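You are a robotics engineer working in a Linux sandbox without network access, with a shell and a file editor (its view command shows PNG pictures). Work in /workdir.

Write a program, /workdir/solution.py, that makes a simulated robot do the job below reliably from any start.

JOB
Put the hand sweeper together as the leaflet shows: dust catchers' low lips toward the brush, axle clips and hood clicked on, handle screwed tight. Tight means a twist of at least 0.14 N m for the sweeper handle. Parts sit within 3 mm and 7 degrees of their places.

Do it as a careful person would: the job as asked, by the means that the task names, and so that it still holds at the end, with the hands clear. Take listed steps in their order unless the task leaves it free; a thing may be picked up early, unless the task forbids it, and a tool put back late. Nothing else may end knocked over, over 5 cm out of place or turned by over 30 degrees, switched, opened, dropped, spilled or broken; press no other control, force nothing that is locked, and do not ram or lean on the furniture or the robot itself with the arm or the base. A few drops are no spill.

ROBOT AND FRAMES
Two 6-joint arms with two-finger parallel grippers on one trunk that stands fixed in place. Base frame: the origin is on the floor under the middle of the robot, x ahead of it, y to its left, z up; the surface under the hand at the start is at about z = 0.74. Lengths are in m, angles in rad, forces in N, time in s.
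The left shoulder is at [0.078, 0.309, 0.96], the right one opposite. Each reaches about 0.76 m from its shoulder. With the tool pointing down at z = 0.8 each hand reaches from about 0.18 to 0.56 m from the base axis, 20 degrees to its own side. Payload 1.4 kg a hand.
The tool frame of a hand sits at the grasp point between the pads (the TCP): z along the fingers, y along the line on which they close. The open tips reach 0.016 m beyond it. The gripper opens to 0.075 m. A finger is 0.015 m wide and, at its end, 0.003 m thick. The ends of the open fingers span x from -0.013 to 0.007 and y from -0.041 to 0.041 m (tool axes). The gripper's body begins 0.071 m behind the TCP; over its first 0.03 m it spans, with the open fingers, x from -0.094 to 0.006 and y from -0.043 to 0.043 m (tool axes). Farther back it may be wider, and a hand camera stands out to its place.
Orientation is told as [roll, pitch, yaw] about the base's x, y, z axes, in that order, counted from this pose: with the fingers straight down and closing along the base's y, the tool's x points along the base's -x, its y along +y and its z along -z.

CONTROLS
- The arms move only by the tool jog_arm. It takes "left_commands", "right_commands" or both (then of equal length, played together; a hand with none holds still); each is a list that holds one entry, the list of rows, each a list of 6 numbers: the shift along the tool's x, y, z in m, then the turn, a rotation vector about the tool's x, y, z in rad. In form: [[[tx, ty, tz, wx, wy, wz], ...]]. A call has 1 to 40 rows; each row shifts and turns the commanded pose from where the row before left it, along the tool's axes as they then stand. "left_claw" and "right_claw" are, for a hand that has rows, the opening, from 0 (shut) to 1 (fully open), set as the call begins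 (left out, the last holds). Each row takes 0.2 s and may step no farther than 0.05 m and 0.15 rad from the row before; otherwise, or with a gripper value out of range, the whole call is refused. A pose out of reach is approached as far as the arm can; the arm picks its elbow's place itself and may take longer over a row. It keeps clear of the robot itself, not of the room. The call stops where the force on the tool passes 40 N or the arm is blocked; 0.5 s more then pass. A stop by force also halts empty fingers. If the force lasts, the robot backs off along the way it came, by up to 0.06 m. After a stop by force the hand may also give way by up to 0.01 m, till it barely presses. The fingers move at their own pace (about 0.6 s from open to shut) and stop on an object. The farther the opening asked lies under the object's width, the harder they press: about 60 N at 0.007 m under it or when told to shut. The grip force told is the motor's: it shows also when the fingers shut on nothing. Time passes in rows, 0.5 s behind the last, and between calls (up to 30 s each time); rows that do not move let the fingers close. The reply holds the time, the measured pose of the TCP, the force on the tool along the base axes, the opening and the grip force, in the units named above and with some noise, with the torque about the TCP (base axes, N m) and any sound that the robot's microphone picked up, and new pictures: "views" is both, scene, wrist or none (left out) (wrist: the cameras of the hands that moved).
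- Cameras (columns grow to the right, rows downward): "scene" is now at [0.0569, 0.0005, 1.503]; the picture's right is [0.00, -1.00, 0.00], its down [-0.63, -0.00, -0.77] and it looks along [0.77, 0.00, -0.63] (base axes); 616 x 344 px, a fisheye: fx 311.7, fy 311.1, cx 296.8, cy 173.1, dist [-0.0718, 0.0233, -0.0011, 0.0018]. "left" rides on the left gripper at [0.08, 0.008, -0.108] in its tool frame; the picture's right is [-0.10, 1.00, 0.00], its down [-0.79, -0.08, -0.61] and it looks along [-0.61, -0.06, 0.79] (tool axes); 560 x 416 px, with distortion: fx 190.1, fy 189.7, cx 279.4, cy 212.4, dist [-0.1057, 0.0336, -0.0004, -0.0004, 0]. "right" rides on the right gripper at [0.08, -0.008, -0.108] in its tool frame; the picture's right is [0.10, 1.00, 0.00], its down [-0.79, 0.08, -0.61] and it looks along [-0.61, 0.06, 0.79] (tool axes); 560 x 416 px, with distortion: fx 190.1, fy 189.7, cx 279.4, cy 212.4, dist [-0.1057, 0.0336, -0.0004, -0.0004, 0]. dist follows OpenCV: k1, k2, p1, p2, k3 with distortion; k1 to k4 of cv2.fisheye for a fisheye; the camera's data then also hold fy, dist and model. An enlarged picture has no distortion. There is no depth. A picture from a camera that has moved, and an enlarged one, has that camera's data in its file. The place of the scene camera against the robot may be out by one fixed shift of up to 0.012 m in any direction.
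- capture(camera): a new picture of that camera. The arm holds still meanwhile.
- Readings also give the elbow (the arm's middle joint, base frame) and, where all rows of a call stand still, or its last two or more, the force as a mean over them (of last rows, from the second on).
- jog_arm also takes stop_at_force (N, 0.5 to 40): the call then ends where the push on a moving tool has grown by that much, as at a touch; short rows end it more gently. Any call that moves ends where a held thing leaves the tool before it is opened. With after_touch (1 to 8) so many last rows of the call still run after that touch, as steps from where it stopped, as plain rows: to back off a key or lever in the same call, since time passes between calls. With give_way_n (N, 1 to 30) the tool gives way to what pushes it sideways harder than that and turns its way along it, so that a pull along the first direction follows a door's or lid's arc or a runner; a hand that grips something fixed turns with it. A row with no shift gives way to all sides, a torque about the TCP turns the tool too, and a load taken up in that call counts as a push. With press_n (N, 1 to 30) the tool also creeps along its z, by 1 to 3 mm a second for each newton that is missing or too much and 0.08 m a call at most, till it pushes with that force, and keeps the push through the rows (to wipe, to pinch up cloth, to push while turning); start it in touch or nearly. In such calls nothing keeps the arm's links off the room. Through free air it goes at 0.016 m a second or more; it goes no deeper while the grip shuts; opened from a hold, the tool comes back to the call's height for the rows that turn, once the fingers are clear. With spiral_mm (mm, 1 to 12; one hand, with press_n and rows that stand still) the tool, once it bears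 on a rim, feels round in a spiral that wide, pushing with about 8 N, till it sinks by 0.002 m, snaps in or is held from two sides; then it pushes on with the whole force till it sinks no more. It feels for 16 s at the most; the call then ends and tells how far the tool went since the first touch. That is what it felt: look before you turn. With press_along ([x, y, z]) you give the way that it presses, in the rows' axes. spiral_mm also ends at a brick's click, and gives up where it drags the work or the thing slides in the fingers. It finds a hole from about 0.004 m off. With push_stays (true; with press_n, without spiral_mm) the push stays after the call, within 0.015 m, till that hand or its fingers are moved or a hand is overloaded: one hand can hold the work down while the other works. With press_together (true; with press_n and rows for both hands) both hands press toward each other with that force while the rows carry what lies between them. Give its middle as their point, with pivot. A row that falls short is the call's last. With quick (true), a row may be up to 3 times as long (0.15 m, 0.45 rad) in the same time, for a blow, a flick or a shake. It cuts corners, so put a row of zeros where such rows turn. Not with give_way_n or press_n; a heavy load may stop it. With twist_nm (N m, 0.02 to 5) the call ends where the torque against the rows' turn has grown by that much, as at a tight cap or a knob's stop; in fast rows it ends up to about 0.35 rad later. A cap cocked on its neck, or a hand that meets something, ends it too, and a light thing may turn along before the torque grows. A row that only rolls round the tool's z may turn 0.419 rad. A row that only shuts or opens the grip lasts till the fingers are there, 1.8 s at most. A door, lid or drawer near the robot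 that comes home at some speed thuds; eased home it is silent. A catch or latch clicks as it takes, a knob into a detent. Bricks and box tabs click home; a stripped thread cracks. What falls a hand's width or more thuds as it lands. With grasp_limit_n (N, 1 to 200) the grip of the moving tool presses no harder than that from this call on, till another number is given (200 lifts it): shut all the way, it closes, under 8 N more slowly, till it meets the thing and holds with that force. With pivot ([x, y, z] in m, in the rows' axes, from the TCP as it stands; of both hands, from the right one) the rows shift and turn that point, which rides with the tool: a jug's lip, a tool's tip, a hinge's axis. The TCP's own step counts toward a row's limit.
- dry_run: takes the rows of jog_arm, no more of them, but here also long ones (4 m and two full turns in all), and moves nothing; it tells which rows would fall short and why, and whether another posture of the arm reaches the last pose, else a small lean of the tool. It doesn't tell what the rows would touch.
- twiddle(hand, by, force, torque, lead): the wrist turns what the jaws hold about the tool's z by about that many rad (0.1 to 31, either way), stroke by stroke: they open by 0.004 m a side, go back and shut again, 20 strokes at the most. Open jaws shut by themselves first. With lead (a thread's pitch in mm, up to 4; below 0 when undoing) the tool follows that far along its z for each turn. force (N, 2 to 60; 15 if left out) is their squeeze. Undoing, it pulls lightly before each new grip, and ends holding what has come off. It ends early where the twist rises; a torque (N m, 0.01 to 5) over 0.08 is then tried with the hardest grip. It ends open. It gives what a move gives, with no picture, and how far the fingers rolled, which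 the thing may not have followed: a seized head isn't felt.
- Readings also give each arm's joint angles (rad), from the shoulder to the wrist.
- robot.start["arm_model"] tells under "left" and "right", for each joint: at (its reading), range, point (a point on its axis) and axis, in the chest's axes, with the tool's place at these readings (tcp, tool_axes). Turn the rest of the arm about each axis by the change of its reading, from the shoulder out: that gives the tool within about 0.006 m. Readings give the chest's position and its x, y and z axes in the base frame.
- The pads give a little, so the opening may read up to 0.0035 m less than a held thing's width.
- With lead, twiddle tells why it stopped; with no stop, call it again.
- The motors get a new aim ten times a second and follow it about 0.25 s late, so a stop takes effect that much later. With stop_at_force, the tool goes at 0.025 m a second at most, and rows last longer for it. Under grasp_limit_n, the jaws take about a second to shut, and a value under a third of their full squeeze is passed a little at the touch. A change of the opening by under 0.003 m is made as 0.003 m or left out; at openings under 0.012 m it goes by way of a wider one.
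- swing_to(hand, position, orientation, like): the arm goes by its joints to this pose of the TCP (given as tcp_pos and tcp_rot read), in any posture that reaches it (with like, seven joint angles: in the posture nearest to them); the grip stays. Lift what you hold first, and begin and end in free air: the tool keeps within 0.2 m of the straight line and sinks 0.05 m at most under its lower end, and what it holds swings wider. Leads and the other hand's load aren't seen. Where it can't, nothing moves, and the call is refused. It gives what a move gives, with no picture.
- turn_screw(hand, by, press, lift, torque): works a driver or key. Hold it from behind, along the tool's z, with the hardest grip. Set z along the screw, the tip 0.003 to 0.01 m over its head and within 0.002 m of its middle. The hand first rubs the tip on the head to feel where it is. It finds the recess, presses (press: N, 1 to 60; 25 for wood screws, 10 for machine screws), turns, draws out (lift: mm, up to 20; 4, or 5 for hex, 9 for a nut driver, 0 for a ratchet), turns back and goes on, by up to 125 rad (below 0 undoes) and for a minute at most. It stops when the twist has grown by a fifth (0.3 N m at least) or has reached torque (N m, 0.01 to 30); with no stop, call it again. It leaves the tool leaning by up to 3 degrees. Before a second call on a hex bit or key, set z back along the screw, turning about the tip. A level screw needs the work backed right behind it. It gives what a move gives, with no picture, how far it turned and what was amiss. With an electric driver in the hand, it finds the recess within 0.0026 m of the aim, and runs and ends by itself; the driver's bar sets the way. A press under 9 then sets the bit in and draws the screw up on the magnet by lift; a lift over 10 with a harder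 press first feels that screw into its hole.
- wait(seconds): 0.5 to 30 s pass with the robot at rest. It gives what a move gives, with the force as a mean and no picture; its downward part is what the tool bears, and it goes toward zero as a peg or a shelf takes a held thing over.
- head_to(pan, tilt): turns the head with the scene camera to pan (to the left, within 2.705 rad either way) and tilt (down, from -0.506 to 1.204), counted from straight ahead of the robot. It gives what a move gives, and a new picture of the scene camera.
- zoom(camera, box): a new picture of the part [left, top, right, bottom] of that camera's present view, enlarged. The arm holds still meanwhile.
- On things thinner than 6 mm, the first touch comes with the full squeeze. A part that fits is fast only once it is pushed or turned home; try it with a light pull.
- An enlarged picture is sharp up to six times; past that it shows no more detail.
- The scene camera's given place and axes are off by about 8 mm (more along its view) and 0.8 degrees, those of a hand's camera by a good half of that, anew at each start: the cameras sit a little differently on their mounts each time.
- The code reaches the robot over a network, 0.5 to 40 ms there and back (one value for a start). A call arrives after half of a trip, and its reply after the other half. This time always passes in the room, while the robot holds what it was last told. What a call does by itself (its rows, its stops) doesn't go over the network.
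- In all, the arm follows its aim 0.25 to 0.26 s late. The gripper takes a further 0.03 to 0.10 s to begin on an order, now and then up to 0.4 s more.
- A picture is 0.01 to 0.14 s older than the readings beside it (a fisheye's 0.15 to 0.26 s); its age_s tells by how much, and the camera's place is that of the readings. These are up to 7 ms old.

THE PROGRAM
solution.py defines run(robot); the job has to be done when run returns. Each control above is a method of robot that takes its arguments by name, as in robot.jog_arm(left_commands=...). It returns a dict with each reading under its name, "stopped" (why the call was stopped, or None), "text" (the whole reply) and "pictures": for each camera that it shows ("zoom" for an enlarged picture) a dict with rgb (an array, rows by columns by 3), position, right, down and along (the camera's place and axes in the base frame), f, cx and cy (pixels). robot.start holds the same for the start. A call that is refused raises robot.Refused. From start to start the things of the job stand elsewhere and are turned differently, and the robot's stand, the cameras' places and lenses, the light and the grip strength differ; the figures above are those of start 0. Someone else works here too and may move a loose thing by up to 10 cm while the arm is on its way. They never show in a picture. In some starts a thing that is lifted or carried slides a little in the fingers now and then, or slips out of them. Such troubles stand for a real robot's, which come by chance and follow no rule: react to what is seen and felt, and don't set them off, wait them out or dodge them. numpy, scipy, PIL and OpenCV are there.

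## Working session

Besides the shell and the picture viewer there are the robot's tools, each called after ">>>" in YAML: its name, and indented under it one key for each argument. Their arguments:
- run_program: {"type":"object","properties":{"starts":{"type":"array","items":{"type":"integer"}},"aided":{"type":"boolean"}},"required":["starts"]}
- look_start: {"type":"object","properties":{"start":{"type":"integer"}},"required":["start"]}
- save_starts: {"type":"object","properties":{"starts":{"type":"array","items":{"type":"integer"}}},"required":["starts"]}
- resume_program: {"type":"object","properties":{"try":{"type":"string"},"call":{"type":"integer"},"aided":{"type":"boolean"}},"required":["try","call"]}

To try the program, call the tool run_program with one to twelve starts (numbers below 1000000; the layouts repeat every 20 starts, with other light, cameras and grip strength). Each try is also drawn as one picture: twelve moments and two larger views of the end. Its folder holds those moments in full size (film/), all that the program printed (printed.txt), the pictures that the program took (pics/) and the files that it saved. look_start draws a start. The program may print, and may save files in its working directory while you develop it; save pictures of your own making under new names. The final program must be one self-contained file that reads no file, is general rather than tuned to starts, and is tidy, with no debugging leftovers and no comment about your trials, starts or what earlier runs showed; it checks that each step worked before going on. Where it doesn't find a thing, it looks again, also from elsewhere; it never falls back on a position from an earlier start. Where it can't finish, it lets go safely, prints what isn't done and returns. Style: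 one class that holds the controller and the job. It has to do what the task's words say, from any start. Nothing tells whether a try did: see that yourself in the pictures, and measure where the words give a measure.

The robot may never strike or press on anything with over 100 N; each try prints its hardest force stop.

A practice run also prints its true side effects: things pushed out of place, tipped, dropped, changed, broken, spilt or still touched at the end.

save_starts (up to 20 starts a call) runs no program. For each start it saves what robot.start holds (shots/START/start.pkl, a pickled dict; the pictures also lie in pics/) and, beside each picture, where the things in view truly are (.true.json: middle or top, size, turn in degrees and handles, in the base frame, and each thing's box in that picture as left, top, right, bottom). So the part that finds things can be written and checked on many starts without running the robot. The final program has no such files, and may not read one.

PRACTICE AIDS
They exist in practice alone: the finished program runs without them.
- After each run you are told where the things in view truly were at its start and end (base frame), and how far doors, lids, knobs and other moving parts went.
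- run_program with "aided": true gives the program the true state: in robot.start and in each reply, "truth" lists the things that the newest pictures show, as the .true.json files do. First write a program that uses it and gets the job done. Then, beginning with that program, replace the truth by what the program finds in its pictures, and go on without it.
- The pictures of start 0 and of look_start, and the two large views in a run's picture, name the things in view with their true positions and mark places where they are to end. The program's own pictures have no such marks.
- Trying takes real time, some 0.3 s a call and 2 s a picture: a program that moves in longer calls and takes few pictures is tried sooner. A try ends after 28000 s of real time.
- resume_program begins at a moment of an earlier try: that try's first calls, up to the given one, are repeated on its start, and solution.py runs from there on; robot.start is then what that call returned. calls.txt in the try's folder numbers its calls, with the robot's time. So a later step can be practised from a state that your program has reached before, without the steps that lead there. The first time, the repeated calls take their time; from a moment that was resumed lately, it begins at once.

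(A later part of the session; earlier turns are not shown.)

```bash
cd /workdir; cat src/b_model.py
```

```text
def clearance(bodies, points, radii, far=12.0):
    """The least room between balls and (shape, pose) bodies, told up to far."""
    least = far
    for form, place in bodies:
        local, reach = carry(inverse(place), points), far + radii[:, None]
        near = np.flatnonzero(((local > form.low.min(0) - reach) & (local < form.high.max(0) + reach)).all(1))
        local = local[near]
        outside = np.maximum(form.low - local[:, None], local[:, None] - form.high).clip(0)
        apart = np.linalg.norm(outside, axis=2)
        point, solid = np.nonzero(apart < reach[near])
        if len(point):
            planes = form.planes[solid]
            depth = (np.einsum('pkc,pc->pk', planes[:, :, :3], local[point]) - planes[:, :, 3]).max(1)
            room = np.where(depth > 0, np.maximum(depth, apart[point, solid]), depth)
            least = min(least, float((room - radii[near[point]]).min()))
    return least


# ---------------------------------------------------------------- the kit (mm)
# The board's axes are the working frame: x away from the robot, y to its left, z up from its top.

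SIDES = (1, -1)
ORIGIN = (0, 0, 0)
TABLE_TOP = -9
NEST = (40, 0, 0)
AXLE_HEIGHT = 20.5
WHEEL_STANDS = [(-110.5, y, AXLE_HEIGHT) for y in (90, 30, -30, -90)]
ROLLER_STAND = (-120.5, -265.3, 20.2)
COMB_STANDS = [(-55.1, -265.4, 2), (-15.1, -265.4, 2)]
HANDLE_STAND = (125, -365, 4)
SEARCHED = (200, 500)


def board_shape():
    solids = [box((-160, 160), (-410, 410), (TABLE_TOP, 0), WOOD),
              box((-159, 159), (-409, 409), (-40, -0.5), WOOD, drawn=False),
              box((-260, 420), (-600, 700), (-40, TABLE_TOP), TABLE, drawn=False),
              box((-68, -2.2), around(-265.4, 85.2), (0, 9.7), WOOD),
              box(around(HANDLE_STAND[0], 20.1), around(HANDLE_STAND[1], 20.1), (0, 15.7), WOOD)]
    cradles = [(stand, 7.5, 13.6) for stand in WHEEL_STANDS] + [(ROLLER_STAND, 76, 82.2)]
    for s in SIDES:
        for t in SIDES:
            solids += [box((NEST[0] + t * 76.9, NEST[0] + t * 86.3), (s * 85.3, s * 106.7), (0, 9.7), WOOD),
                       box((NEST[0] + t * 51.4, NEST[0] + t * 72.8), (s * 110.7, s * 120.2), (0, 9.7), WOOD),
                       box(around(60 + t * 25, 11.7), (-245 + s * 45.4, -245 + s * 66), (0, 7.3), WOOD)]
        for (x, y, _), inner, outer in cradles:
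            ys = (y + s * inner, y + s * outer)
            solids.append(box(around(x, 9.7), ys, (0, 17.5), WOOD))
            solids += [box((x + t * 4.5, x + t * 9.7), ys, (17.5, 22.6), WOOD) for t in SIDES]
    return shape(solids)


def frame_shape():
    solids = []
    for s in SIDES:
        solids += [box((s * 72.1, s * 76), (-110, 110), (0, 28), GREY),
                   box((s * 30, s * 72.1), (-76, 76), (0, 4), GREY),
                   box((-72.1, 72.1), (s * 107, s * 110), (0, 28), GREY)]
        for ys, notches in (((s * 76, s * 86.1), (-36, 0, 36)), ((s * 102, s * 107), (-36, 36))):
            solids.append(box((-72.1, 72.1), ys, (0, 17.7), GREY))
            starts = [(-72.1, -72.1)] + [(x + 3.4, x + 5) for x in notches]
            ends = [(x - 3.4, x - 5) for x in notches] + [(72.1, 72.1)]
            for (a, a_top), (b, b_top) in zip(starts, ends):
                solids.append(prism([(a, 17.7), (b, 17.7), (b, 26), (b_top, 28), (a_top, 28), (a, 26)], ys, GREY))
        for t in SIDES:
            peg, ys = (t * 58, s * 81, 0), (s * 71, s * 76)
            solids += [rod(2, peg, (28, 31.8), 2.4, GREY, 12), rod(2, peg, (31.8, 34.6), (2.4, 1.2), GREY, 12),
                       box(around(t * 25, 4.55), ys, (0, 16), GREY)]
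            cheek = ((4.55, 16), (1.8, 16), (1.8, 26), (2.9, 28), (4.55, 28))
            solids += [prism([(t * 25 + u * x, z) for x, z in cheek], ys, GREY) for u in SIDES]
    return shape(solids)


def wheel_shape():
    return shape([rod(1, ORIGIN, (-4, 4), 20, BLACK), rod(1, ORIGIN, (-6.6, 6.6), 14.6, WHITE),
                  rod(1, ORIGIN, (-12.3, 12.3), 3, STEEL, 12)]
                 + [rod(1, ORIGIN, (s * 4, s * 6), (20, 18), BLACK) for s in SIDES])


def roller_shape():
    bristles = rod(1, ORIGIN, (-50, 50), 18.5, BLACK)
    bristles.edges, bristles.smooth = bristles.edges[bristles.smooth], bristles.smooth[bristles.smooth]
    return shape([bristles, rod(1, ORIGIN, (-68, 68), 8.1, YELLOW), rod(1, ORIGIN, (-74.9, 74.9), 7.3, BLACK),
                  rod(1, ORIGIN, (-83.6, 83.6), 3, STEEL, 12)]
                 + [rod(1, ORIGIN, (s * 68, s * 69.7), (8.1, 7.35), YELLOW) for s in SIDES]
                 + [rod(1, ORIGIN, (s * 83.6, s * 84.8), (3, 2), STEEL, 12) for s in SIDES])


def clip_shape():
    return shape([box((-68.1, 68.1), (-4.9, 4.9), (0, 5.8), YELLOW),
                  box((-15.8, 15.8), (-2.7, 2.7), (5.8, 24.6), YELLOW)]
                 + [box(around(x, 2.3), (-4, 4), (-3, 0), YELLOW) for x in (-36, 0, 36)]
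                 + [rod(2, (s * 58, 0, 0), (-0.02, 5.82), 2.8, BLACK, 12) for s in SIDES])


def comb_shape():
    return shape([box((-1.45, 1.45), (-75.5, 75.5), (8, 17.9), BLUE),
                  box((-1.45, 1.45), (-15.8, 15.8), (17.9, 35.9), BLUE),
                  box((-1, 1), (-70, 70), (0, 8), UNKNOWN, drawn=False)])


def catcher_shape():
    """Its low lip is at +x."""
    return shape([box((-20.35, 20.35), (-74.9, 74.9), (0, 2), WHITE),
                  box((-20.35, -18), (-74.9, 74.9), (2, 22), WHITE),
                  box((18, 20.35), (-74.9, 74.9), (2, 6.7), WHITE),
                  box((-17.4, 12), (-2.3, 2.3), (2, 45.9), WHITE)]
                 + [box((-18, 18), (s * 72.6, s * 74.9), (2, 22), WHITE) for s in SIDES])


def hood_shape():
    return shape([box((-79.35, 79.35), (-113.3, 113.3), (0, 36.6), RED), rod(2, ORIGIN, (36.6, 56.6), 14, BLACK)])


def handle_shape():
    return shape([rod(2, ORIGIN, (0, 53.3), 8.1, STEEL), rod(2, ORIGIN, (53.3, 128), 13.4, BLACK),
                  rod(2, ORIGIN, (128, 134), (13.4, 9.8), BLACK)])


# ---------------------------------------------------------------- hands and arms

DOWN = np.diag([-1.0, 1.0, -1.0])
PAD = np.array([-2.0, 0.0, 10.0])
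FINGER_FRONT = 6.5
FINGER_CUTS = np.array([(16, -6.8, 2.45), (-11.5, -26.5, 7.35), (-38, -43, 18.4), (-60, -93, 27.4)])  # z, back, thick
FRICTION = np.array([7.5, 11.0, 8.5, 6.5, 5.5, 5.0]) / 1000
BACKLASH = 0.004
SIDEWAYS = np.array([True, False, False, False, True, True])
JOINT_LOW = np.array([-2.5, -1.5, 0.2, -1.27, -1.5, -2.04])
JOINT_HIGH = np.array([2.5, 2.0, 2.75, 1.76, 1.5, 2.04])


@functools.lru_cache(maxsize=64)
def hand_shape(opening):
    solids = [box((-94, 10), (-46, 46), (-101, -62), UNKNOWN, drawn=False),
              rod(2, (-44.5, 0, 0), (-270, -101), 42, UNKNOWN, 12, drawn=False),
              box((-15, 85), (-14, 14), (-142, -116), UNKNOWN, drawn=False),
              box((72, 110), (-24, 24), (-138, -109), UNKNOWN, drawn=False)]
    for s in SIDES:
        inner = s * (opening / 2 + 0.23)
        rings = [[(FINGER_FRONT, inner, z), (FINGER_FRONT, inner + s * thick, z),
                  (back, inner + s * thick, z), (back, inner, z)] for z, back, thick in FINGER_CUTS]
        solids += [loft(a, b, BLACK) for a, b in zip(rings, rings[1:])]
        solids.append(box((-94, 10), (inner - s * 3, inner + s * 28), (-72, -52), UNKNOWN, drawn=False))
    return shape(solids)


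@functools.lru_cache(maxsize=None)
def hand_balls(opening):
    """Centres and radii of balls that cover the hand, in the tool's axes."""
    balls = [(88, 0, -118, 28)] + [(x, 0, -128, 11) for x in range(0, 80, 15)]
    balls += [(-44.5, 0, z, 44) for z in range(-125, -280, -30)]
    balls += [(x, y, z, 11) for x in np.linspace(-87, 0, 7) for y in np.linspace(-38, 38, 6) for z in (-72, -95)]
    for z in (16, 14, 11, 8, 4, 0, -5, -11, -18, -25, -32, -39, -46, -53, -60, -68):
        back, thick = (np.interp(-z, -FINGER_CUTS[:, 0], FINGER_CUTS[:, k]) for k in (1, 2))
        balls += [(x, s * (opening / 2 + out), z, max(-z - 5, 0) / 15) for s in SIDES for out in (0, thick)
                  for x in np.linspace(back, FINGER_FRONT, 4 + int(-back / 12))]
    balls = np.array(balls, float)
    return balls[:, :3], balls[:, 3]


TIPS = hand_balls(0)[0][:, 2] > 5
JAW_PLAY = 16


def first_joint(side):
    return np.array([60.0, 300.0 if side == 'left' else -300.0, 960.0])


def joints_of(side, tool):
    """The six joint angles for a tool pose in the base frame, and how far the arm stretches for it."""
    x, y, z = tool[:3, :3].T
    wrist = tool[:3, 3] - 166.1 * z - 44.5 * x - first_joint(side)
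    swing = math.atan2(wrist[1], wrist[0])
    out = np.array([math.cos(swing), math.sin(swing), 0])
    pitch = math.atan2(z @ out, z[2]) % math.tau
    far, high = wrist @ out - 20 - 74 * math.sin(pitch), wrist[2] - 74 * math.cos(pitch)
    stretch = math.hypot(far, high)
    elbow = math.acos(max(-1, min(0.975, (stretch ** 2 - 264 ** 2 - 252.2 ** 2) / (2 * 264 * 252.2))))
    shoulder = math.atan2(far, high) - math.atan2(252.2 * math.sin(elbow), 264 + 252.2 * math.cos(elbow))
    hinge = Z * math.sin(pitch) - out * math.cos(pitch)
    aside = math.asin(max(-1, min(1, z[1] * out[0] - z[0] * out[1])))
    return np.array([swing, shoulder, elbow, pitch - shoulder - elbow, aside,
                     math.atan2(-y @ hinge, -x @ hinge)]), stretch


def tool_of(side, joints):
    a = np.degrees(joints)
    links = ((first_joint(side), Z), (20 * X, Y), (264 * Z, Y), (252.2 * Z, Y), (74 * Z, -X), (166.1 * Z, -Z))
    turns = turn([axis * angle for (_, axis), angle in zip(links, a)])
    tool = np.eye(4)
    for (offset, _), axes in zip(links, turns):
        tool = tool @ pose(offset, axes)
    return tool @ pose(44.5 * X)


# ---------------------------------------------------------------- kinds of parts

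PITCHES = (-20, -10, 0, 10, 20, 30, 40, 48)
HALF_TURN = pose(axes=turn(180 * Z))


def grasps(deepest, closing, approach, width, final=False, cost=0.0, pitches=PITCHES, liked=15):
    """Ways to hold a part, each a tool pose in its axes, with the fingertips reaching as far as deepest."""
    found = []
    for y in (closing, -closing):
        for pitch in pitches:
            axes = np.array([np.cross(y, approach), y, approach]).T @ turn(-pitch * Y)
            beyond = max((np.array([x, 0, FINGER_CUTS[0, 0]]) - PAD) @ axes.T @ approach
                         for x in (FINGER_FRONT, FINGER_CUTS[0, 1]))
            found.append(SimpleNamespace(tool=pose(deepest - axes @ PAD - beyond * approach, axes), width=width,
                                         way=approach, final=final, cost=cost + ((pitch - liked) / 25) ** 2))
    return found


def kind(name, form, paints, lies, holds, goals, period=180, spin=None, lean=(3, 3), entry=10, fit=(0.5, 0.5),
         drop=0):
    """A kind of part.

    lies are its resting poses on a flat top, period the yaw after which it looks the same, and spin the axis
    that it is round about. goals are its places in the frame. It first meets the frame at entry above them,
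    and goes in if it is within fit along x and y.
    """
    flat = lies[:2] if len(lies) > 2 else lies[:1]
    return SimpleNamespace(**locals())


def lying(height, axis=Z, angle=0):
    return pose((0, 0, height), turn(axis * angle))


WHEEL = kind('wheel', wheel_shape(), [BLACK], [lying(20), lying(11.5, X, 70)],
             grasps((0, 0, 5), Y, -Z, 13.2, final=True, pitches=(0, 10, 20, 30)),
             [pose((x, y, AXLE_HEIGHT)) for y in (94, -94) for x in (36, -36)],
             spin=1, entry=28, fit=(1.2, 0.7), drop=3.5)
ROLLER = kind('brush roller', roller_shape(), [BLACK], [lying(18.5)],
              grasps((0, 0, -8), X, -Z, 37, final=True, liked=10),
              [pose((0, 0, AXLE_HEIGHT))], spin=1, entry=15, fit=(1.2, 0.7))
CLIP = kind('axle clip', clip_shape(), [YELLOW], [lying(5, X, roll) for roll in (96, -96, 62, -62, 0)],
            grasps((0, 0, 9), Y, -Z, 5.4, final=True)
            + [hold for s in SIDES for t in SIDES for hold in grasps((t * 48, s * 3.4, 2.9), Z, s * Y, 5.8)]
            + [hold for s in SIDES for hold in grasps((0, s * 2.2, 15), X, s * Y, 31.6, cost=2)],
            [pose((0, y, 28)) for y in (81, -81)], lean=(14, 3), entry=10, fit=(0.8, 0.6))
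CATCHER = kind('dust catcher', catcher_shape(), [WHITE], [lying(0)],
               grasps((-2.7, 0, 29), Y, -Z, 4.6, final=True)
               + grasps((-2.7, 0, 29), X, -Z, 29.4, final=True, cost=3),
               [pose((51, 0, 4), turn(180 * Z)), pose((-51, 0, 4))], period=360, lean=(3, 12), entry=31, fit=(0.6, 0.7))
COMB = kind('brush comb', comb_shape(), [BLUE], [shifted(lying(1.5, Y, 90), -18 * X), lying(0)],
            grasps((0, 0, 21), Y, -Z, 31.6, final=True) + grasps((0, 0, 21), X, -Z, 2.9, final=True, cost=3),
            [pose((x, 0, 8)) for x in (25, -25)], entry=20, fit=(0.8, 0.45))
HOOD = kind('hood', hood_shape(), [RED], [lying(0)],
            [hold for yaw in range(0, 180, 30) for hold in
             grasps((0, 0, 39), turn(yaw * Z) @ Y, -Z, 28, final=True, cost=min(yaw, 180 - yaw) / 30)],
            [pose((0, 0, 20))], entry=12, fit=(0.5, 0.5))
HANDLE = kind('handle', handle_shape(), [BLACK], [lying(11, X, 86)], [], [pose((0, 0, 60))], period=360, spin=2)


def upright(sort, place, up=Z):
    """The same pose of a round part, rolled so that its z is as near to up as can be."""
    if sort.spin != 1 or abs(place[:3, 1] @ up) > 0.99:
        return place
    y = place[:3, 1]
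    x = unit(np.cross(y, up))
    return pose(place[:3, 3], np.array([x, y, np.cross(x, y)]).T)
```

```bash
cd /workdir; cat src/c_vision.py
```

```text
# ---------------------------------------------------------------- pictures

def view_of(picture):
    """A picture with its lens and the camera's pose as the robot reports it."""
    axes = np.array([picture['right'], picture['down'], picture['along']], float).T
    told = pose(np.array(picture['position']) * 1000, Rotation.from_matrix(axes).as_matrix())
    rgb = np.asarray(picture['rgb'], np.float32)
    return SimpleNamespace(
        rgb=rgb, size=np.array(rgb.shape[1::-1]), told=told, pose=told,
        focal=np.array([picture['f'], picture.get('fy', picture['f'])]),
        centre=np.array([picture['cx'], picture['cy']]),
        model=picture.get('model'), dist=picture.get('dist'), hidden_by=[])


def to_pixels(view, local):
    """Pixels of points given in the camera's axes."""
    flat = local[..., :2] / np.maximum(local[..., 2:], 1e-3)
    r2, k = (flat ** 2).sum(-1, keepdims=True), view.dist
    if view.model == 'fisheye':
        r = np.sqrt(r2) + 1e-9
        t = np.arctan(r)
        flat = flat * t / r * (1 + k[0] * t ** 2 + k[1] * t ** 4 + k[2] * t ** 6 + k[3] * t ** 8)
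    elif view.model:
        mixed = 2 * flat[..., :1] * flat[..., 1:] * [k[2], k[3]] + (r2 + 2 * flat ** 2) * [k[3], k[2]]
        flat = flat * (1 + k[0] * r2 + k[1] * r2 ** 2 + k[4] * r2 ** 3) + mixed
    return flat * view.focal + view.centre


def pixels_of(view, points):
    return to_pixels(view, carry(inverse(view.pose), points))


def inside(view, pixels, margin=3):
    return ((pixels >= margin) & (pixels <= view.size - 1 - margin)).all(-1)


def colours_at(image, pixels):
    flat = pixels.reshape(-1, 2).astype(np.float32)
    count = len(flat)
    flat = np.resize(flat, (count // 1024 + 1, 1024, 2))
    found = cv2.remap(image, flat, None, cv2.INTER_LINEAR, borderMode=cv2.BORDER_REPLICATE)
    return found.reshape(-1, image.shape[2])[:count].reshape(pixels.shape[:-1] + (image.shape[2],))


def shade(paint, normal):
    return PAINTS[paint] * (0.58 + 0.42 * normal[:, 2:])


def edge_samples(view, bodies, others, spacing=5.0, most=1500):
    """Points on the visible edges of bodies, with the change of colour expected across each."""
    eye, found = view.pose[:3, 3], []
    for number, (form, place) in enumerate(bodies):
        a, b = carry(place, form.edges[:, 0]), carry(place, form.edges[:, 1])
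        front = np.einsum('ekc,ec->ek', form.edges[:, 2:] @ place[:3, :3].T, eye - a) > 0
        wanted = np.where(form.smooth, front[:, 0] != front[:, 1], front.any(1))
        counts = np.linalg.norm(np.cross(unit(a - eye), unit(b - eye)), axis=1) * view.focal[0] / spacing
        counts = (counts + np.arange(len(a)) * 0.618 % 1).astype(int) * wanted
        edge = np.repeat(np.arange(len(a)), counts)
        share = (np.arange(len(edge)) - (np.cumsum(counts) - counts)[edge] + 0.5) / counts[edge]
        found.append(np.c_[a[edge] + share[:, None] * (b - a)[edge], unit(b - a)[edge],
                           np.full(len(edge), number), edge, share])
    found = np.concatenate(found)
    local = carry(inverse(view.pose), found[:, :3])
    found = found[(local[:, 2] > 0.4 * np.linalg.norm(local, axis=1)) & inside(view, to_pixels(view, local))]
    if len(found) > 3 * most:
        found = found[np.linspace(0, len(found) - 1, 3 * most).astype(int)]
    points, along = found[:, :3], found[:, 3:6]
    distance, sight = np.linalg.norm(points - eye, axis=1), unit(points - eye)
    aside = unit(np.cross(sight, along)) / view.focal[0]
    count = len(points)
    depth, normal, paint, _ = cast(list(bodies) + list(others), eye,
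                                   unit(np.concatenate([sight + k * aside for k in (-0.1, 0.1, -1.5, 1.5)])))
    depth, paint = depth.reshape(4, count), paint.reshape(4, count)
    colour = shade(paint.ravel(), normal).reshape(4, count, 3)
    change = colour[1] - colour[0]
    contrast = np.linalg.norm(change, axis=1) / (np.linalg.norm(colour[0] + colour[1], axis=1) / 2 + 40)
    wide = ((colour[3] - colour[2]) * unit(change)).sum(1) > 0.6 * np.linalg.norm(change, axis=1)
    good = ((np.abs(depth[:2].min(0) - distance) < 0.5 + distance / view.focal[0]) & (contrast > 0.12)
            & wide & (paint != UNKNOWN).all(0))
    pixels = pixels_of(view, points[good])
    tangent = unit(pixels_of(view, points[good] + 0.01 * along[good]) - pixels)
    across = tangent[:, ::-1] * [1, -1]
    across *= np.sign((across * (pixels_of(view, points[good] + aside[good]) - pixels)).sum(1))[:, None]
    return SimpleNamespace(points=points[good], pixels=pixels, across=across, change=unit(change[good]),
                           weight=np.minimum(contrast[good] / 0.4, 1), source=found[good, 6:])


def edge_candidates(view, samples, reach, blur=0.8):
    """Offsets and strengths of the picture's edges along each sample's normal."""
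    steps = np.arange(-reach - 1, reach + 1.01, 0.5)
    along = samples.across[:, ::-1] * [1, -1]
    line = samples.pixels[:, None] + steps[:, None] * samples.across[:, None]
    image = cv2.GaussianBlur(view.rgb, (0, 0), blur)
    colours = sum(colours_at(image, line + k * along[:, None]) for k in (-1.5, 0, 1.5)) / 3
    profile = np.einsum('nsc,nc->ns', colours, samples.change)
    slope = profile[:, 2:] - profile[:, :-2]
    left, mid, right = slope[:, :-2], slope[:, 1:-1], slope[:, 2:]
    relative = mid / (np.linalg.norm(colours[:, 2:-2], axis=2) + 40) * blur
    strength = np.where((mid > left) & (mid >= right) & (relative > 0.015),
                        relative / (np.abs(relative) + 0.06), 0)
    offset = steps[2:-2] + 0.25 * np.clip((left - right) / np.minimum(left - 2 * mid + right, -1e-6), -1, 1)
    best = np.argsort(-strength, axis=1)[:, :6]
    return np.take_along_axis(offset, best, 1), np.take_along_axis(strength, best, 1)


def pixel_motion(view, points, pivot):
    """How the pixels of points move with a small shift and turn along the axes of pivot."""
    base, columns = pixels_of(view, points), []
    for k in range(6):
        nudge = pivot @ screw(np.eye(6)[k] * 0.01) @ inverse(pivot)
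        columns.append((pixels_of(view, carry(nudge, points)) - base) / 0.01)
    return np.stack(columns, -1)


def moved(bodies, motion):
    return [(form, motion @ place) for form, place in bodies]


def rough_fit(view, bodies, others, pivot, spread, guesses=3):
    """Rigid motions of bodies, within spread, that lay their edges roughly on the picture's."""
    samples = edge_samples(view, bodies, others, 6.0)
    if len(samples.points) < 15:
        return [np.eye(4)]
    some = np.linspace(0, len(samples.points) - 1, min(len(samples.points), 350)).astype(int)
    motion = pixel_motion(view, samples.points[some], pivot) * spread
    flat = motion.reshape(-1, 6)
    sizes, ways = np.linalg.eigh(flat.T @ flat / len(some))
    sizes = np.sqrt(np.maximum(sizes, 1e-6))
    wanted = (samples.across[some, :, None] * samples.change[some, None]).reshape(-1, 6).astype(np.float32)
    chance = np.random.default_rng(0)
    found, width = np.zeros((1, 6)), np.ones(6)
    for blur, count, keep in ((5, 4000, 30), (3.5, 2000, 20), (2.2, 1500, 12), (1.4, 1200, 12)):
        image = cv2.GaussianBlur(view.rgb, (0, 0), blur)
        scale = blur / 8 / (np.linalg.norm(image, axis=2, keepdims=True) + 40)
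        slopes = np.dstack([cv2.Sobel(image, -1, 1, 0), cv2.Sobel(image, -1, 0, 1)]) * scale
        trials = np.r_[found, found[np.arange(count) % len(found)]
                       + (chance.normal(size=(count, 6)) * width) @ ways.T]
        at = np.rint(samples.pixels[some] + (trials @ flat.T).reshape(len(trials), -1, 2)).astype(int)
        at = np.clip(at, 0, view.size - 1)
        slope = np.einsum('knc,nc->kn', slopes[at[..., 1], at[..., 0]], wanted)
        score = (slope / (np.abs(slope) + 0.04)) @ samples.weight[some] / samples.weight[some].sum()
        order, found = np.argsort(0.002 * (trials ** 2).sum(1) - score), []
        for trial in trials[order[:400]]:
            if len(found) < keep and all(norm((trial - other) @ ways * sizes) > blur for other in found):
                found.append(trial)
        found, width = np.array(found), np.minimum(0.7, 0.5 * blur / sizes)
    return [pivot @ screw(trial * spread) @ inverse(pivot) for trial in found[:guesses]]


def match(candidates, expected, width):
    """The likeliest edge for each sample, as its offset and a weight."""
    offset, strength = candidates
    worth = strength / (1 + ((offset - expected[:, None]) / width) ** 2) ** 2
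    best = worth.argmax(1)[:, None]
    return np.take_along_axis(offset, best, 1)[:, 0], np.take_along_axis(worth, best, 1)[:, 0]


def fine_fit(views, bodies, others, pivot, spread, motion=np.eye(4), reaches=(6, 3), spacing=4.0):
    """The rigid motion of bodies that lays their edges on those of the pictures.

    spread is how far they may be from where they are given, along and about the axes of pivot.
    The result tells the motion, the share of the edges that were found, and the covariance that is left.
    """
    result = SimpleNamespace(motion=motion, share=0.0, count=0, doubt=np.diag(np.square(spread)))
    prior = np.diag(1 / np.square(spread))
    for reach in reaches:
        rows, weights, offsets, strengths = [], [], [], []
        for view in views:
            samples = edge_samples(view, moved(bodies, motion), others + view.hidden_by, spacing)
            if len(samples.points):
                rows.append(np.einsum('nck,nc->nk', pixel_motion(view, samples.points, motion @ pivot),
                                      samples.across))
                offset, strength = edge_candidates(view, samples, reach)
                offsets.append(offset)
                strengths.append(strength)
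                weights.append(samples.weight)
        if sum(map(len, rows)) < 8:
            return result
        rows, weights = np.concatenate(rows), np.concatenate(weights)
        candidates = np.concatenate(offsets), np.concatenate(strengths)
        so_far, step = screw_of(inverse(pivot) @ motion @ pivot), np.zeros(6)
        for width in np.geomspace(reach, 0.9, 9):
            offset, worth = match(candidates, rows @ step, width)
            weighted = rows.T * worth * weights / (1 + width)
            step = np.linalg.solve(weighted @ rows + prior, weighted @ offset - prior @ so_far)
        motion = motion @ pivot @ screw(step) @ inverse(pivot)
        near = (np.abs(candidates[0] - (rows @ step)[:, None]) < 1.2) & (candidates[1] > 0.3)
        result = SimpleNamespace(motion=motion, share=near.any(1) @ weights / weights.sum(), count=len(rows),
                                 doubt=np.linalg.inv(weighted @ rows + prior))
    return result


def wide_fit(view, bodies, others, pivot, spread):
    """The best fit from several rough guesses."""
    guesses = [np.eye(4)] + rough_fit(view, bodies, others + view.hidden_by, pivot, spread)
    best = max((fine_fit([view], bodies, others, pivot, spread, guess, (6,), 7.0) for guess in guesses),
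               key=lambda fit: fit.share)
    return fine_fit([view], bodies, others, pivot, spread, best.motion, (5, 3))


def rays_of(view, pixels):
    """Directions, over the board, in which a camera sees these pixels."""
    flat = (pixels - view.centre) / view.focal
    for _ in range(12 if view.model else 0):
        flat = flat + (pixels - to_pixels(view, np.c_[flat, np.ones(len(flat))])) / view.focal
    return unit(np.c_[flat, np.ones(len(flat))]) @ view.pose[:3, :3].T


def tint(rgb):
    """Colour coordinates in which shade counts for little."""
    red, green, blue = np.moveaxis(np.log(np.asarray(rgb, float) + 8), -1, 0)
    return np.stack([1.5 * (red - green), blue - green, 0.3 * green], -1)


def paint_map(view, bodies, step):
    """For every step-th pixel: the paint seen there, and the place, paint and body that are expected."""
    grid = np.stack(np.meshgrid(*[np.arange(0, size, step) for size in view.size]), -1)
    rays = rays_of(view, grid.reshape(-1, 2))
    depth, normal, paint, owner = cast(bodies + view.hidden_by, view.pose[:3, 3], rays)
    colours = cv2.GaussianBlur(view.rgb, (0, 0), 0.8)[::step, ::step].reshape(-1, 3)
    wood = (paint == WOOD) & (normal[:, 2] > 0.9)
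    if wood.sum() > 200:
        colours = colours * PAINTS[WOOD] / np.median(colours[wood], axis=0)
    apart = np.linalg.norm(tint(colours)[:, None] - tint([rgb for _, rgb in PALETTE]), axis=2)
    size = grid.shape[:2]
    return SimpleNamespace(seen=np.array([paint for paint, _ in PALETTE])[apart.argmin(1)].reshape(size),
                           places=(view.pose[:3, 3] + depth[:, None] * rays).reshape(size + (3,)),
                           expected=paint.reshape(size), hidden=(owner >= len(bodies)).reshape(size))


def silhouette(view, form, place, step):
    """A body's outline, filled, at every step-th pixel, and where its upper left corner lies."""
    hulls = [cv2.convexHull((pixels_of(view, carry(place, corners)) / step).astype(np.float32))[:, 0]
             for corners in form.hulls]
    corner = np.floor(np.concatenate(hulls).min(0)) - 1
    image = np.zeros(np.clip(np.concatenate(hulls).max(0) - corner + 3, 1, 600).astype(int)[::-1], np.uint8)
    for hull in hulls:
        cv2.fillConvexPoly(image, np.rint((hull - corner) * 16).astype(np.int32), 1, shift=4)
    return image.astype(np.float32), corner


def sightings(view, kind, bodies, step=3):
    """Poses, the likeliest first, in which a part of this kind would explain paint that bodies don't."""
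    paints = paint_map(view, bodies, step)
    explained = cv2.dilate(np.isin(paints.expected, kind.paints).astype(np.uint8), np.ones((3, 3))) > 0
    open_ = ~explained & ~paints.hidden
    mask = np.isin(paints.seen, kind.paints) & open_ & (np.abs(paints.places[..., :2]) < SEARCHED).all(2)
    mask = cv2.morphologyEx(mask.astype(np.uint8), cv2.MORPH_OPEN, np.ones((2, 2)))
    votes = np.where(mask > 0, 1, np.where(open_, -0.7, 0)).astype(np.float32)
    count, blobs = cv2.connectedComponents(cv2.dilate(mask, np.ones((5, 5))))
    sizes = np.bincount(blobs[mask > 0], minlength=count)
    eye, found = view.pose[:3, 3], []
    for blob in np.argsort(-sizes)[:4]:
        if sizes[blob] < 12:
            break
        chosen = (blobs == blob) & (mask > 0)
        rows, columns = np.nonzero(chosen)
        middle = np.median(paints.places[chosen], axis=0)
        floor = max(middle[2], 0)
        for lie in kind.lies:
            for yaw in range(0, kind.period, 6):
                place = shifted(turned(lie, Z * yaw), [*middle[:2], floor])
                image, corner = silhouette(view, kind.form, place, step)
                high, wide = image.shape
                window = np.pad(votes, ((high, high), (wide, wide)))[rows.min():rows.max() + 2 * high,
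                                                                     columns.min():columns.max() + 2 * wide]
                _, score, _, at = cv2.minMaxLoc(cv2.matchTemplate(window, image, cv2.TM_CCORR))
                slide = (np.array(at) + [columns.min() - wide, rows.min() - high] - corner) * step
                ray = rays_of(view, pixels_of(view, place[None, :3, 3]) + slide)[0]
                place[:3, 3] = eye + ray * (place[2, 3] - eye[2]) / min(ray[2], -0.05)
                found.append((score / math.sqrt(image.sum()), score / image.sum(), place))
    return [place for _, cover, place in sorted(found, key=lambda item: -item[0]) if cover > 0.25]


def rested(view, form, place, bodies):
    """A pose slid along the line of sight till the body lies on the others."""
    up = view.pose[:3, 3] - place[:3, 3]
    up /= up[2]
    place = shifted(place, up * (TABLE_TOP - carry(place, form.dots)[:, 2].min()))
    for _ in range(45):
        if clearance(bodies, carry(place, form.dots), np.zeros(len(form.dots)), 1) > -2.5:
            break
        place = shifted(place, 2 * up)
    return place


def fit_part(view, kind, place, bodies, shift, tilt):
    """A part's pose in a picture, from a guess that may be out by shift mm and, about its own axes, tilt degrees."""
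    spread = np.r_[np.broadcast_to(shift, 3), np.broadcast_to(tilt, 3)].astype(float)
    if kind.spin is not None:
        spread[3 + kind.spin] = 0.01
    fit = wide_fit(view, [(kind.form, place)], bodies, place, spread)
    fit.pose, fit.worth = fit.motion @ place, fit.share * min(fit.count, 400) ** 0.3
    return fit


def spot(view, kind, bodies):
    """The best fit of a part of this kind that is in the picture and not among bodies, or None."""
    tried, fits = [], []
    for place in sightings(view, kind, bodies)[:60]:
        if len(tried) < 6 and all(norm(gap(place, b)[:3]) > 12 or norm(gap(place, b)[3:]) > 14 for b in tried):
            tried.append(place)
            fit = fit_part(view, kind, rested(view, kind.form, place, bodies), bodies, 3, (*kind.lean, 4))
            fits.append(fit)
            if 0.4 < fit.share < 0.9:
                fits.append(fit_part(view, kind, fit.pose, bodies, 3, (*kind.lean, 4)))
    return max(fits, key=lambda fit: fit.worth, default=None)
```

```bash
cd /workdir; sed -n 1,330p src/d_job.py
```

```text
# ---------------------------------------------------------------- the job

WRIST_BOX = (160, 80, 400, 260)
FINGER_BOX = (160, 150, 400, 328)
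MEETING = (410, 0, 865)
REST = {'left': (230, 480, 990), 'right': (260, -295, 985)}
SURROUNDINGS = shape([box((205, 400), (-900, 900), (-40, 400), UNKNOWN),
                      box((-400, 400), (-900, -530), (-40, 900), UNKNOWN)])


class Setback(Exception):
    """A step didn't come out as it should."""


class SweeperJob:
    """Puts the sweeper together, steering each hand by what its own camera sees."""

    def __init__(self, robot):
        self.robot = robot
        self.board = pose((470, 120, 749))
        self.doubt = np.diag(np.r_[10, 10, 4, 0.3, 0.3, 1, np.tile(np.radians([0.8, 1, 1.5, 2, 2, 2]), 2)] ** 2)
        self.left, self.right = self.arms = [
            SimpleNamespace(side=side, slots=slice(first, first + 6), offsets=np.zeros(6), lead=np.zeros(6),
                            lags=np.array([-FRICTION, FRICTION]), joints=np.zeros(6), load=None, parked=False)
            for side, first in (('left', 6), ('right', 12))]
        self.read(robot.start)
        for arm in self.arms:
            arm.aim, arm.goal, arm.seen_at = arm.told, arm.joints, arm.joints
            arm.lens = view_of(robot.start['pictures'][arm.side])
            arm.mount = arm.told_mount = inverse(arm.told) @ arm.lens.told
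        self.ground = SimpleNamespace(form=board_shape(), pose=pose())
        self.frame = SimpleNamespace(form=frame_shape(), pose=pose(NEST))
        stands = ([(WHEEL, stand) for stand in WHEEL_STANDS] + [(COMB, stand) for stand in COMB_STANDS]
                  + [(ROLLER, ROLLER_STAND), (HANDLE, HANDLE_STAND)])
        self.parts = [SimpleNamespace(kind=sort, form=sort.form, pose=stand and pose(stand), goal=None,
                                      stands=bool(stand))
                      for sort, stand in stands + [(sort, None) for sort in (HOOD, CATCHER, CATCHER, CLIP, CLIP)]]

    # ------------------------------------------------------------ moving

    def read(self, reply):
        for arm in self.arms:
            axes = Rotation.from_euler('xyz', reply[arm.side + '_tcp_rot']).as_matrix() @ DOWN
            arm.opening = reply[arm.side + '_gripper_width'] * 1000
            arm.force = np.array(reply.get(arm.side + '_mean force', reply[arm.side + '_ft_force']))
            self.note_pose(arm, pose(np.array(reply[arm.side + '_tcp_pos']) * 1000, axes))

    def note_pose(self, arm, told):
        swing, arm.told, arm.joints = arm.joints[0], told, joints_of(arm.side, told)[0]
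        arm.joints[0] = np.clip(swing, arm.joints[0] - BACKLASH, arm.joints[0] + BACKLASH)
        if arm.load:
            arm.load.pose = self.where(arm) @ arm.grip

    def where(self, arm, joints=None):
        """The tool's true pose over the board, for joint angles as the motors tell them."""
        return inverse(self.board) @ tool_of(arm.side, (arm.joints if joints is None else joints) + arm.offsets)

    def joints_for(self, arm, tool):
        return joints_of(arm.side, self.board @ tool)[0] - arm.offsets

    def send(self, arm, aims, opening=None, **options):
        """Lead the commanded pose through the joint angles in aims."""
        rows = []
        for joints in aims:
            whole = gap(arm.aim, tool_of(arm.side, np.clip(joints, JOINT_LOW, JOINT_HIGH)))
            count = int(max(norm(whole[:3]) / 48, norm(whole[3:]) / 8.3)) + 1
            for _ in range(count):
                after = turned(shifted(arm.aim, whole[:3] / count), whole[3:] / count)
                step, arm.aim = screw_of(inverse(arm.aim) @ after), after
                rows.append([*step[:3] / 1000, *np.radians(step[3:])])
        if opening is not None:
            options[arm.side + '_claw'] = float(np.clip(opening / 75, 0, 1))
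        arm.parked = False
        for first in range(0, len(rows), 40):
            reply = self.robot.jog_arm(**{arm.side + '_commands': [rows[first:first + 40]]}, **options)
            self.read(reply)
            if reply['stopped']:
                arm.aim, arm.goal, arm.lead = arm.told, arm.joints, np.zeros(6)
                raise Setback(f"the {arm.side} arm stopped: {reply['stopped']}")

    def drive(self, arm, path, pace=1.0, free=True, **options):
        """Ease along a path of joint angles, leading each joint by its friction, which free moves tell."""
        path = np.array([arm.goal] + list(path))
        tools = [tool_of(arm.side, joints) for joints in path]
        steps = np.array([gap(a, b) for a, b in zip(tools, tools[1:])])
        lengths = np.maximum(np.linalg.norm(steps[:, :3], axis=1) / 42, np.linalg.norm(steps[:, 3:], axis=1) / 7.5)
        marks = np.r_[0, np.cumsum(lengths + 1e-6)]
        count = int(marks[-1] * 1.57 / pace) + 1
        aims = []
        for mark in marks[-1] * (1 - np.cos(np.pi * np.arange(1, count + 1) / count)) / 2:
            joints = np.array([np.interp(mark, marks, column) for column in path.T])
            arm.lead = np.clip(arm.lead + 4 * (joints - arm.goal), *arm.lags)
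            arm.goal = joints
            aims.append(joints + arm.lead)
        self.send(arm, aims, **options)
        if free:
            steady = (arm.lags == arm.lead) & ((path[-1] - path[max(len(path) - 3, 0)]) * [[-1], [1]] > 0.015)
            arm.lags = arm.lags + 0.25 * steady * np.clip(arm.goal - arm.joints, -0.008, 0.008)

    def line(self, arm, start, end):
        """Joint angles along the straight way between two tool poses."""
        first, last = self.joints_for(arm, start), self.joints_for(arm, end)
        count = int(max(norm(end[:3, 3] - start[:3, 3]) / 15, np.abs(last - first).max() / 0.1)) + 1
        path = []
        for share in np.arange(1, count + 1) / count:
            axes = self.where(arm, first + share * (last - first))[:3, :3]
            path.append(self.joints_for(arm, pose(start[:3, 3] + share * (end[:3, 3] - start[:3, 3]), axes)))
        return path

    def move(self, arm, tool, pace=0.2, **options):
        self.drive(arm, self.line(arm, self.where(arm, arm.goal), tool), pace, **options)

    def shift(self, arm, way, pace=0.2):
        self.move(arm, shifted(self.where(arm, arm.goal), way), pace, free=False)

    def square_up(self, arm, within):
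        """Coax the joints that move the tool sideways through their friction; the wrist's steps are the finest."""
        wanted, table = self.where(arm, arm.goal), self.sensitivity(arm)[:, arm.slots]
        measure = np.array([np.r_[unit(table[:3, 0]), 0, 0, 0], np.r_[0, 0, 0, 1.3 * Z]])
        for _ in range(5):
            reached = np.where(SIDEWAYS, arm.joints, arm.goal)
            miss, error = measure @ gap(self.where(arm, reached), wanted), arm.goal - reached
            if abs(error[0]) < 0.004:
                if np.abs(miss).max() < within:
                    break
                error = np.r_[0, 0, 0, 0, np.linalg.solve(measure @ table[:, 4:], miss)]
            way, lag = np.sign(error), np.where(error > 0, arm.lags[1], arm.lags[0])
            lead = way * np.maximum(way * arm.lead + 0.002, way * lag - 0.001)
            arm.lead = np.where(np.abs(error) > 0.0012, lead, np.where(SIDEWAYS, arm.lags.mean(0), arm.lead))
            arm.goal = reached + error
            self.send(arm, [arm.goal + arm.lead])
        arm.goal = np.where(SIDEWAYS, arm.joints, arm.goal)
        arm.lead = np.where(SIDEWAYS, arm.lags.mean(0), arm.lead)

    def lower(self, arm, tool, pace=0.1):
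        """Go steadily to a pose straight below (or above), leaving the sideways joints as they are."""
        path = self.line(arm, self.where(arm, arm.goal), tool)
        self.drive(arm, np.where(SIDEWAYS, arm.goal, path), pace, free=False)

    def approach(self, arm, tool, within, pace=0.3):
        self.move(arm, tool, pace)
        self.square_up(arm, within)

    def set_jaws(self, arm, opening, rows=3, **options):
        self.send(arm, [joints_of(arm.side, arm.aim)[0]] * rows, opening, **options)

    def travel(self, arm, tool, **options):
        """Up, across just above whatever is in the way, and down to a tool pose."""
        start = self.where(arm, arm.goal)
        opening = max(arm.opening, options.get('opening', 0))
        wanted = min(22, self.room(arm, start, opening, 25) + 25) if norm(gap(start, tool)[:3]) < 30 else 22
        for height in np.arange(min(start[2, 3], tool[2, 3]), 260, 15):
            a, b = (shifted(end, Z * max(height - end[2, 3], 0)) for end in (start, tool))
            across = self.line(arm, a, b)
            if all(self.room(arm, self.where(arm, joints), opening, 25) > wanted
                   for joints in [self.joints_for(arm, a)] + across):
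                break
        self.drive(arm, self.line(arm, start, a) + across + self.line(arm, b, tool), **options)

    def park(self, arm):
        if not arm.parked:
            self.travel(arm, inverse(self.board) @ pose(REST[arm.side], DOWN))
            arm.parked = True

    def room(self, arm, tool, opening, far=8, alone=False):
        """How near the hand, with its load, would come to the things on the board."""
        centres, radii = hand_balls(round(opening))
        if arm.load:
            centres = np.r_[centres, carry(arm.grip, arm.load.form.dots)]
            radii = np.r_[radii, np.zeros(len(arm.load.form.dots))]
        other = self.other(arm)
        hand = [] if alone else [(hand_shape(round(other.opening, 1)), self.where(other))]
        return clearance(self.bodies(arm.load, other.load) + hand, carry(tool, centres), radii, far)

    def other(self, arm):
        return self.right if arm is self.left else self.left

    # ------------------------------------------------------------ seeing

    def bodies(self, *without):
        return [(thing.form, thing.pose) for thing in [self.ground, self.frame] + self.parts
                if thing.pose is not None and all(thing is not other for other in without)]

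    def hands(self):
        return [(hand_shape(round(arm.opening, 1)), self.where(arm)) for arm in self.arms]

    def picture(self, camera, frame=None):
        if frame is None:
            return view_of(self.robot.capture(camera=camera)['pictures'][camera])
        return view_of(self.robot.zoom(camera=camera, box=[float(edge) for edge in frame])['pictures']['zoom'])

    def find_mount(self, arm):
        """Where the hand's camera really sits, from the look of the fingers."""
        self.set_jaws(arm, 70)
        view = self.picture(arm.side, FINGER_BOX)
        view.pose = arm.mount
        backdrop = [(shape([box((-3e3, 3e3), (-3e3, 3e3), (900, 999), WOOD, drawn=False)]), arm.mount)]
        fit = wide_fit(view, [(hand_shape(round(arm.opening, 1)), pose())], backdrop, arm.mount, [4, 4, 8, .3, .3, .3])
        arm.mount = inverse(fit.motion) @ arm.mount
        return fit

    def survey(self, first=False):
        """Enlarged views of both halves of the board from the head, with the hands out of the way."""
        for arm in self.arms:
            self.park(arm)
        whole = view_of(self.robot.head_to(pan=0.25, tilt=1.0)['pictures']['scene'])
        whole.pose, whole.hidden_by = inverse(self.board) @ whole.told, self.hands()
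        fit = wide_fit(whole, self.bodies(), [], pose(), [45, 45, 5, .7, .7, 3] if first else [12, 12, 12, .7, .7, 1])
        if fit.share < 0.5:
            raise Setback('the work board is not in sight')
        whole.pose = inverse(fit.motion) @ whole.pose
        if first:
            seen, eye = whole.told @ inverse(whole.pose), whole.told[:3, 3]
            place = eye + (seen[:3, 3] - eye) * (self.board[2, 3] - eye[2]) / (seen[2, 3] - eye[2])
            self.board = pose((place + seen[:3, 3]) / 2 * [1, 1, 0] + self.board[2, 3] * Z, turn(turn_of(seen) * Z))
        views = []
        for middle in pixels_of(whole, [(0, 230, 0), (0, -210, 0)]):
            view = self.picture('scene', np.r_[middle - 92, np.minimum(middle + 92, whole.size)])
            axes = whole.pose[:3, :3] @ whole.told[:3, :3].T @ view.told[:3, :3]
            view.pose, view.hidden_by = pose(whole.pose[:3, 3], axes), self.hands()
            fit = wide_fit(view, self.bodies(), [], pose(), [5, 5, 8, .7, .7, .7])
            view.pose = inverse(fit.motion) @ view.pose
            views.append(view)
        return views

    def spot_missing(self, views):
        for part in self.parts:
            if part.pose is None:
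                fits = [fit for view in views for fit in [spot(view, part.kind, self.bodies())] if fit]
                fit = max(fits, key=lambda fit: fit.worth, default=None)
                if fit and fit.share > 0.5 and fit.count > 25:
                    part.pose = fit.pose

    def sensitivity(self, arm):
        """How the tool's true pose changes with the board's pose and the joints' offsets."""
        tool, table = self.where(arm), np.zeros((6, 18))
        table[:, :6] = np.transpose([gap(tool, screw(nudge) @ tool) for nudge in np.eye(6) * 1e-3]) * 1e3
        table[:, arm.slots] = np.transpose([gap(tool, self.where(arm, arm.joints + nudge))
                                            for nudge in np.eye(6) * 1e-5]) * 1e5
        return table

    def framing(self, arm, part):
        """The part of a hand camera's picture that holds the fingertips, their surroundings and a part."""
        local = carry(inverse(self.where(arm) @ arm.mount) @ part.pose, part.form.dots)
        pixels = to_pixels(arm.lens, local[local[:, 2] > 0.4 * np.linalg.norm(local, axis=1)])
        pixels = np.r_[pixels - 25, pixels + 25, np.reshape(WRIST_BOX, (2, 2))].clip(0, arm.lens.size)
        return np.r_[pixels.min(0), pixels.max(0)]

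    def look(self, arm, part=None):
        """A picture from a hand's camera. The board in it tells where the hand truly is (a Kalman step)."""
        view = self.picture(arm.side, part and self.framing(arm, part))
        self.note_pose(arm, view.told @ inverse(arm.told_mount))
        drift = np.zeros(18)
        drift[:3] = 0.4
        drift[arm.slots] = np.minimum(0.002 + 0.01 * np.abs(arm.joints - arm.seen_at).max(), 0.007)
        self.doubt, arm.seen_at = self.doubt + np.diag(drift ** 2), arm.joints
        table, tool = self.sensitivity(arm), self.where(arm)
        expected = table @ self.doubt @ table.T
        view.pose, view.hidden_by = tool @ arm.mount, self.hands()
        for widen in (1.2, 3):
            fit = wide_fit(view, self.bodies()[:2], self.bodies()[2:], pose(tool[:3, 3]),
                           widen * np.sqrt(np.diag(expected)))
            if fit.share > 0.6:
                break
        view.sure = fit.share > 0.5 and fit.count > 40
        if view.sure:
            noise = fit.doubt + np.diag([0.1, 0.1, 0.1, 0.05, 0.05, 0.05]) ** 2
            gain, so_far = self.doubt @ table.T @ np.linalg.inv(expected + noise), np.zeros(18)
            for _ in range(3):
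                step = gain @ (gap(self.where(arm), inverse(fit.motion) @ tool) + table @ so_far) - so_far
                self.board, so_far = self.board @ inverse(screw(step[:6])), so_far + step
                for each in self.arms:
                    each.offsets = each.offsets + step[each.slots]
            self.doubt = self.doubt - gain @ table @ self.doubt
            for each in self.arms:
                self.note_pose(each, each.told)
            view.pose, view.hidden_by = self.where(arm) @ arm.mount, self.hands()
        return view

    def refit(self, view, part, shift, tilt):
        """Measure a part's pose anew. Tells whether it was seen."""
        shift, tilt = ((1.2, 1, 0.2), 0.2) if part.stands else (shift, tilt)
        fit = fit_part(view, part.kind, part.pose, self.bodies(part), shift, tilt)
        seen = fit.share > 0.52 and fit.count > 20
        if seen:
            part.pose = fit.pose
        return seen

    def find_again(self, view, part):
        """Measure a loose part whose pose is only roughly known, or find where it has gone to."""
        if part.stands and self.refit(view, part, 0, 0):
            return
        sort, bodies, part.stands = part.kind, self.bodies(part), False
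        fits = [fit_part(view, sort, part.pose, bodies, 4, (*sort.lean, 4))]
        if fits[0].share < 0.75 or fits[0].count < 30:
            fits += filter(None, [spot(view, sort, bodies)])
        best = max(fits, key=lambda fit: fit.worth)
        twins = sorted([best.pose, best.pose @ HALF_TURN], key=lambda twin: norm(gap(part.pose, twin)[3:]))
        twins = twins if sort is CATCHER else twins[:1]
        best = max((fit_part(view, sort, twin, bodies, 2, (*sort.lean, 2)) for twin in twins),
                   key=lambda fit: fit.worth)
        if best.share < 0.55 or best.count < 25:
            part.pose = None
            raise Setback(f'the {sort.name} is not where it was')
        part.pose = best.pose

    def refit_frame(self, view):
        """The frame has a little play in its nest, and takes the fitted parts along."""
        fit = fine_fit([view], [(self.frame.form, self.frame.pose)], self.bodies(self.frame), self.frame.pose,
                       [0.7, 0.7, 0.4, 0.05, 0.05, 0.25], reaches=(4, 2))
        if fit.share > 0.5:
            for thing in [self.frame] + [part for part in self.parts if part.goal is not None]:
                thing.pose = fit.motion @ thing.pose

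    def refit_load(self, view, arm, slack=1.0):
        """Measure how the hand holds its load. Tells whether it was seen."""
        part, pad = arm.load, shifted(self.where(arm), self.where(arm)[:3, :3] @ PAD)
        fit = wide_fit(view, [(part.form, part.pose)], self.bodies(part), pad,
                       slack * np.array([1.5, 0.6, 1.5, 1, 3, 1]))
        seen = fit.share > 0.42 and fit.count > 15
        if seen:
            part.pose = upright(part.kind, fit.motion @ part.pose, part.pose[:3, 2])
            arm.grip = inverse(self.where(arm)) @ part.pose
        return seen

    # ------------------------------------------------------------ planning

    def strain(self, arm, tool):
        """How near a tool pose lies to the end of the arm's range: 0 well within, over 5 beyond it."""
        joints, stretch = joints_of(arm.side, self.board @ tool)
```

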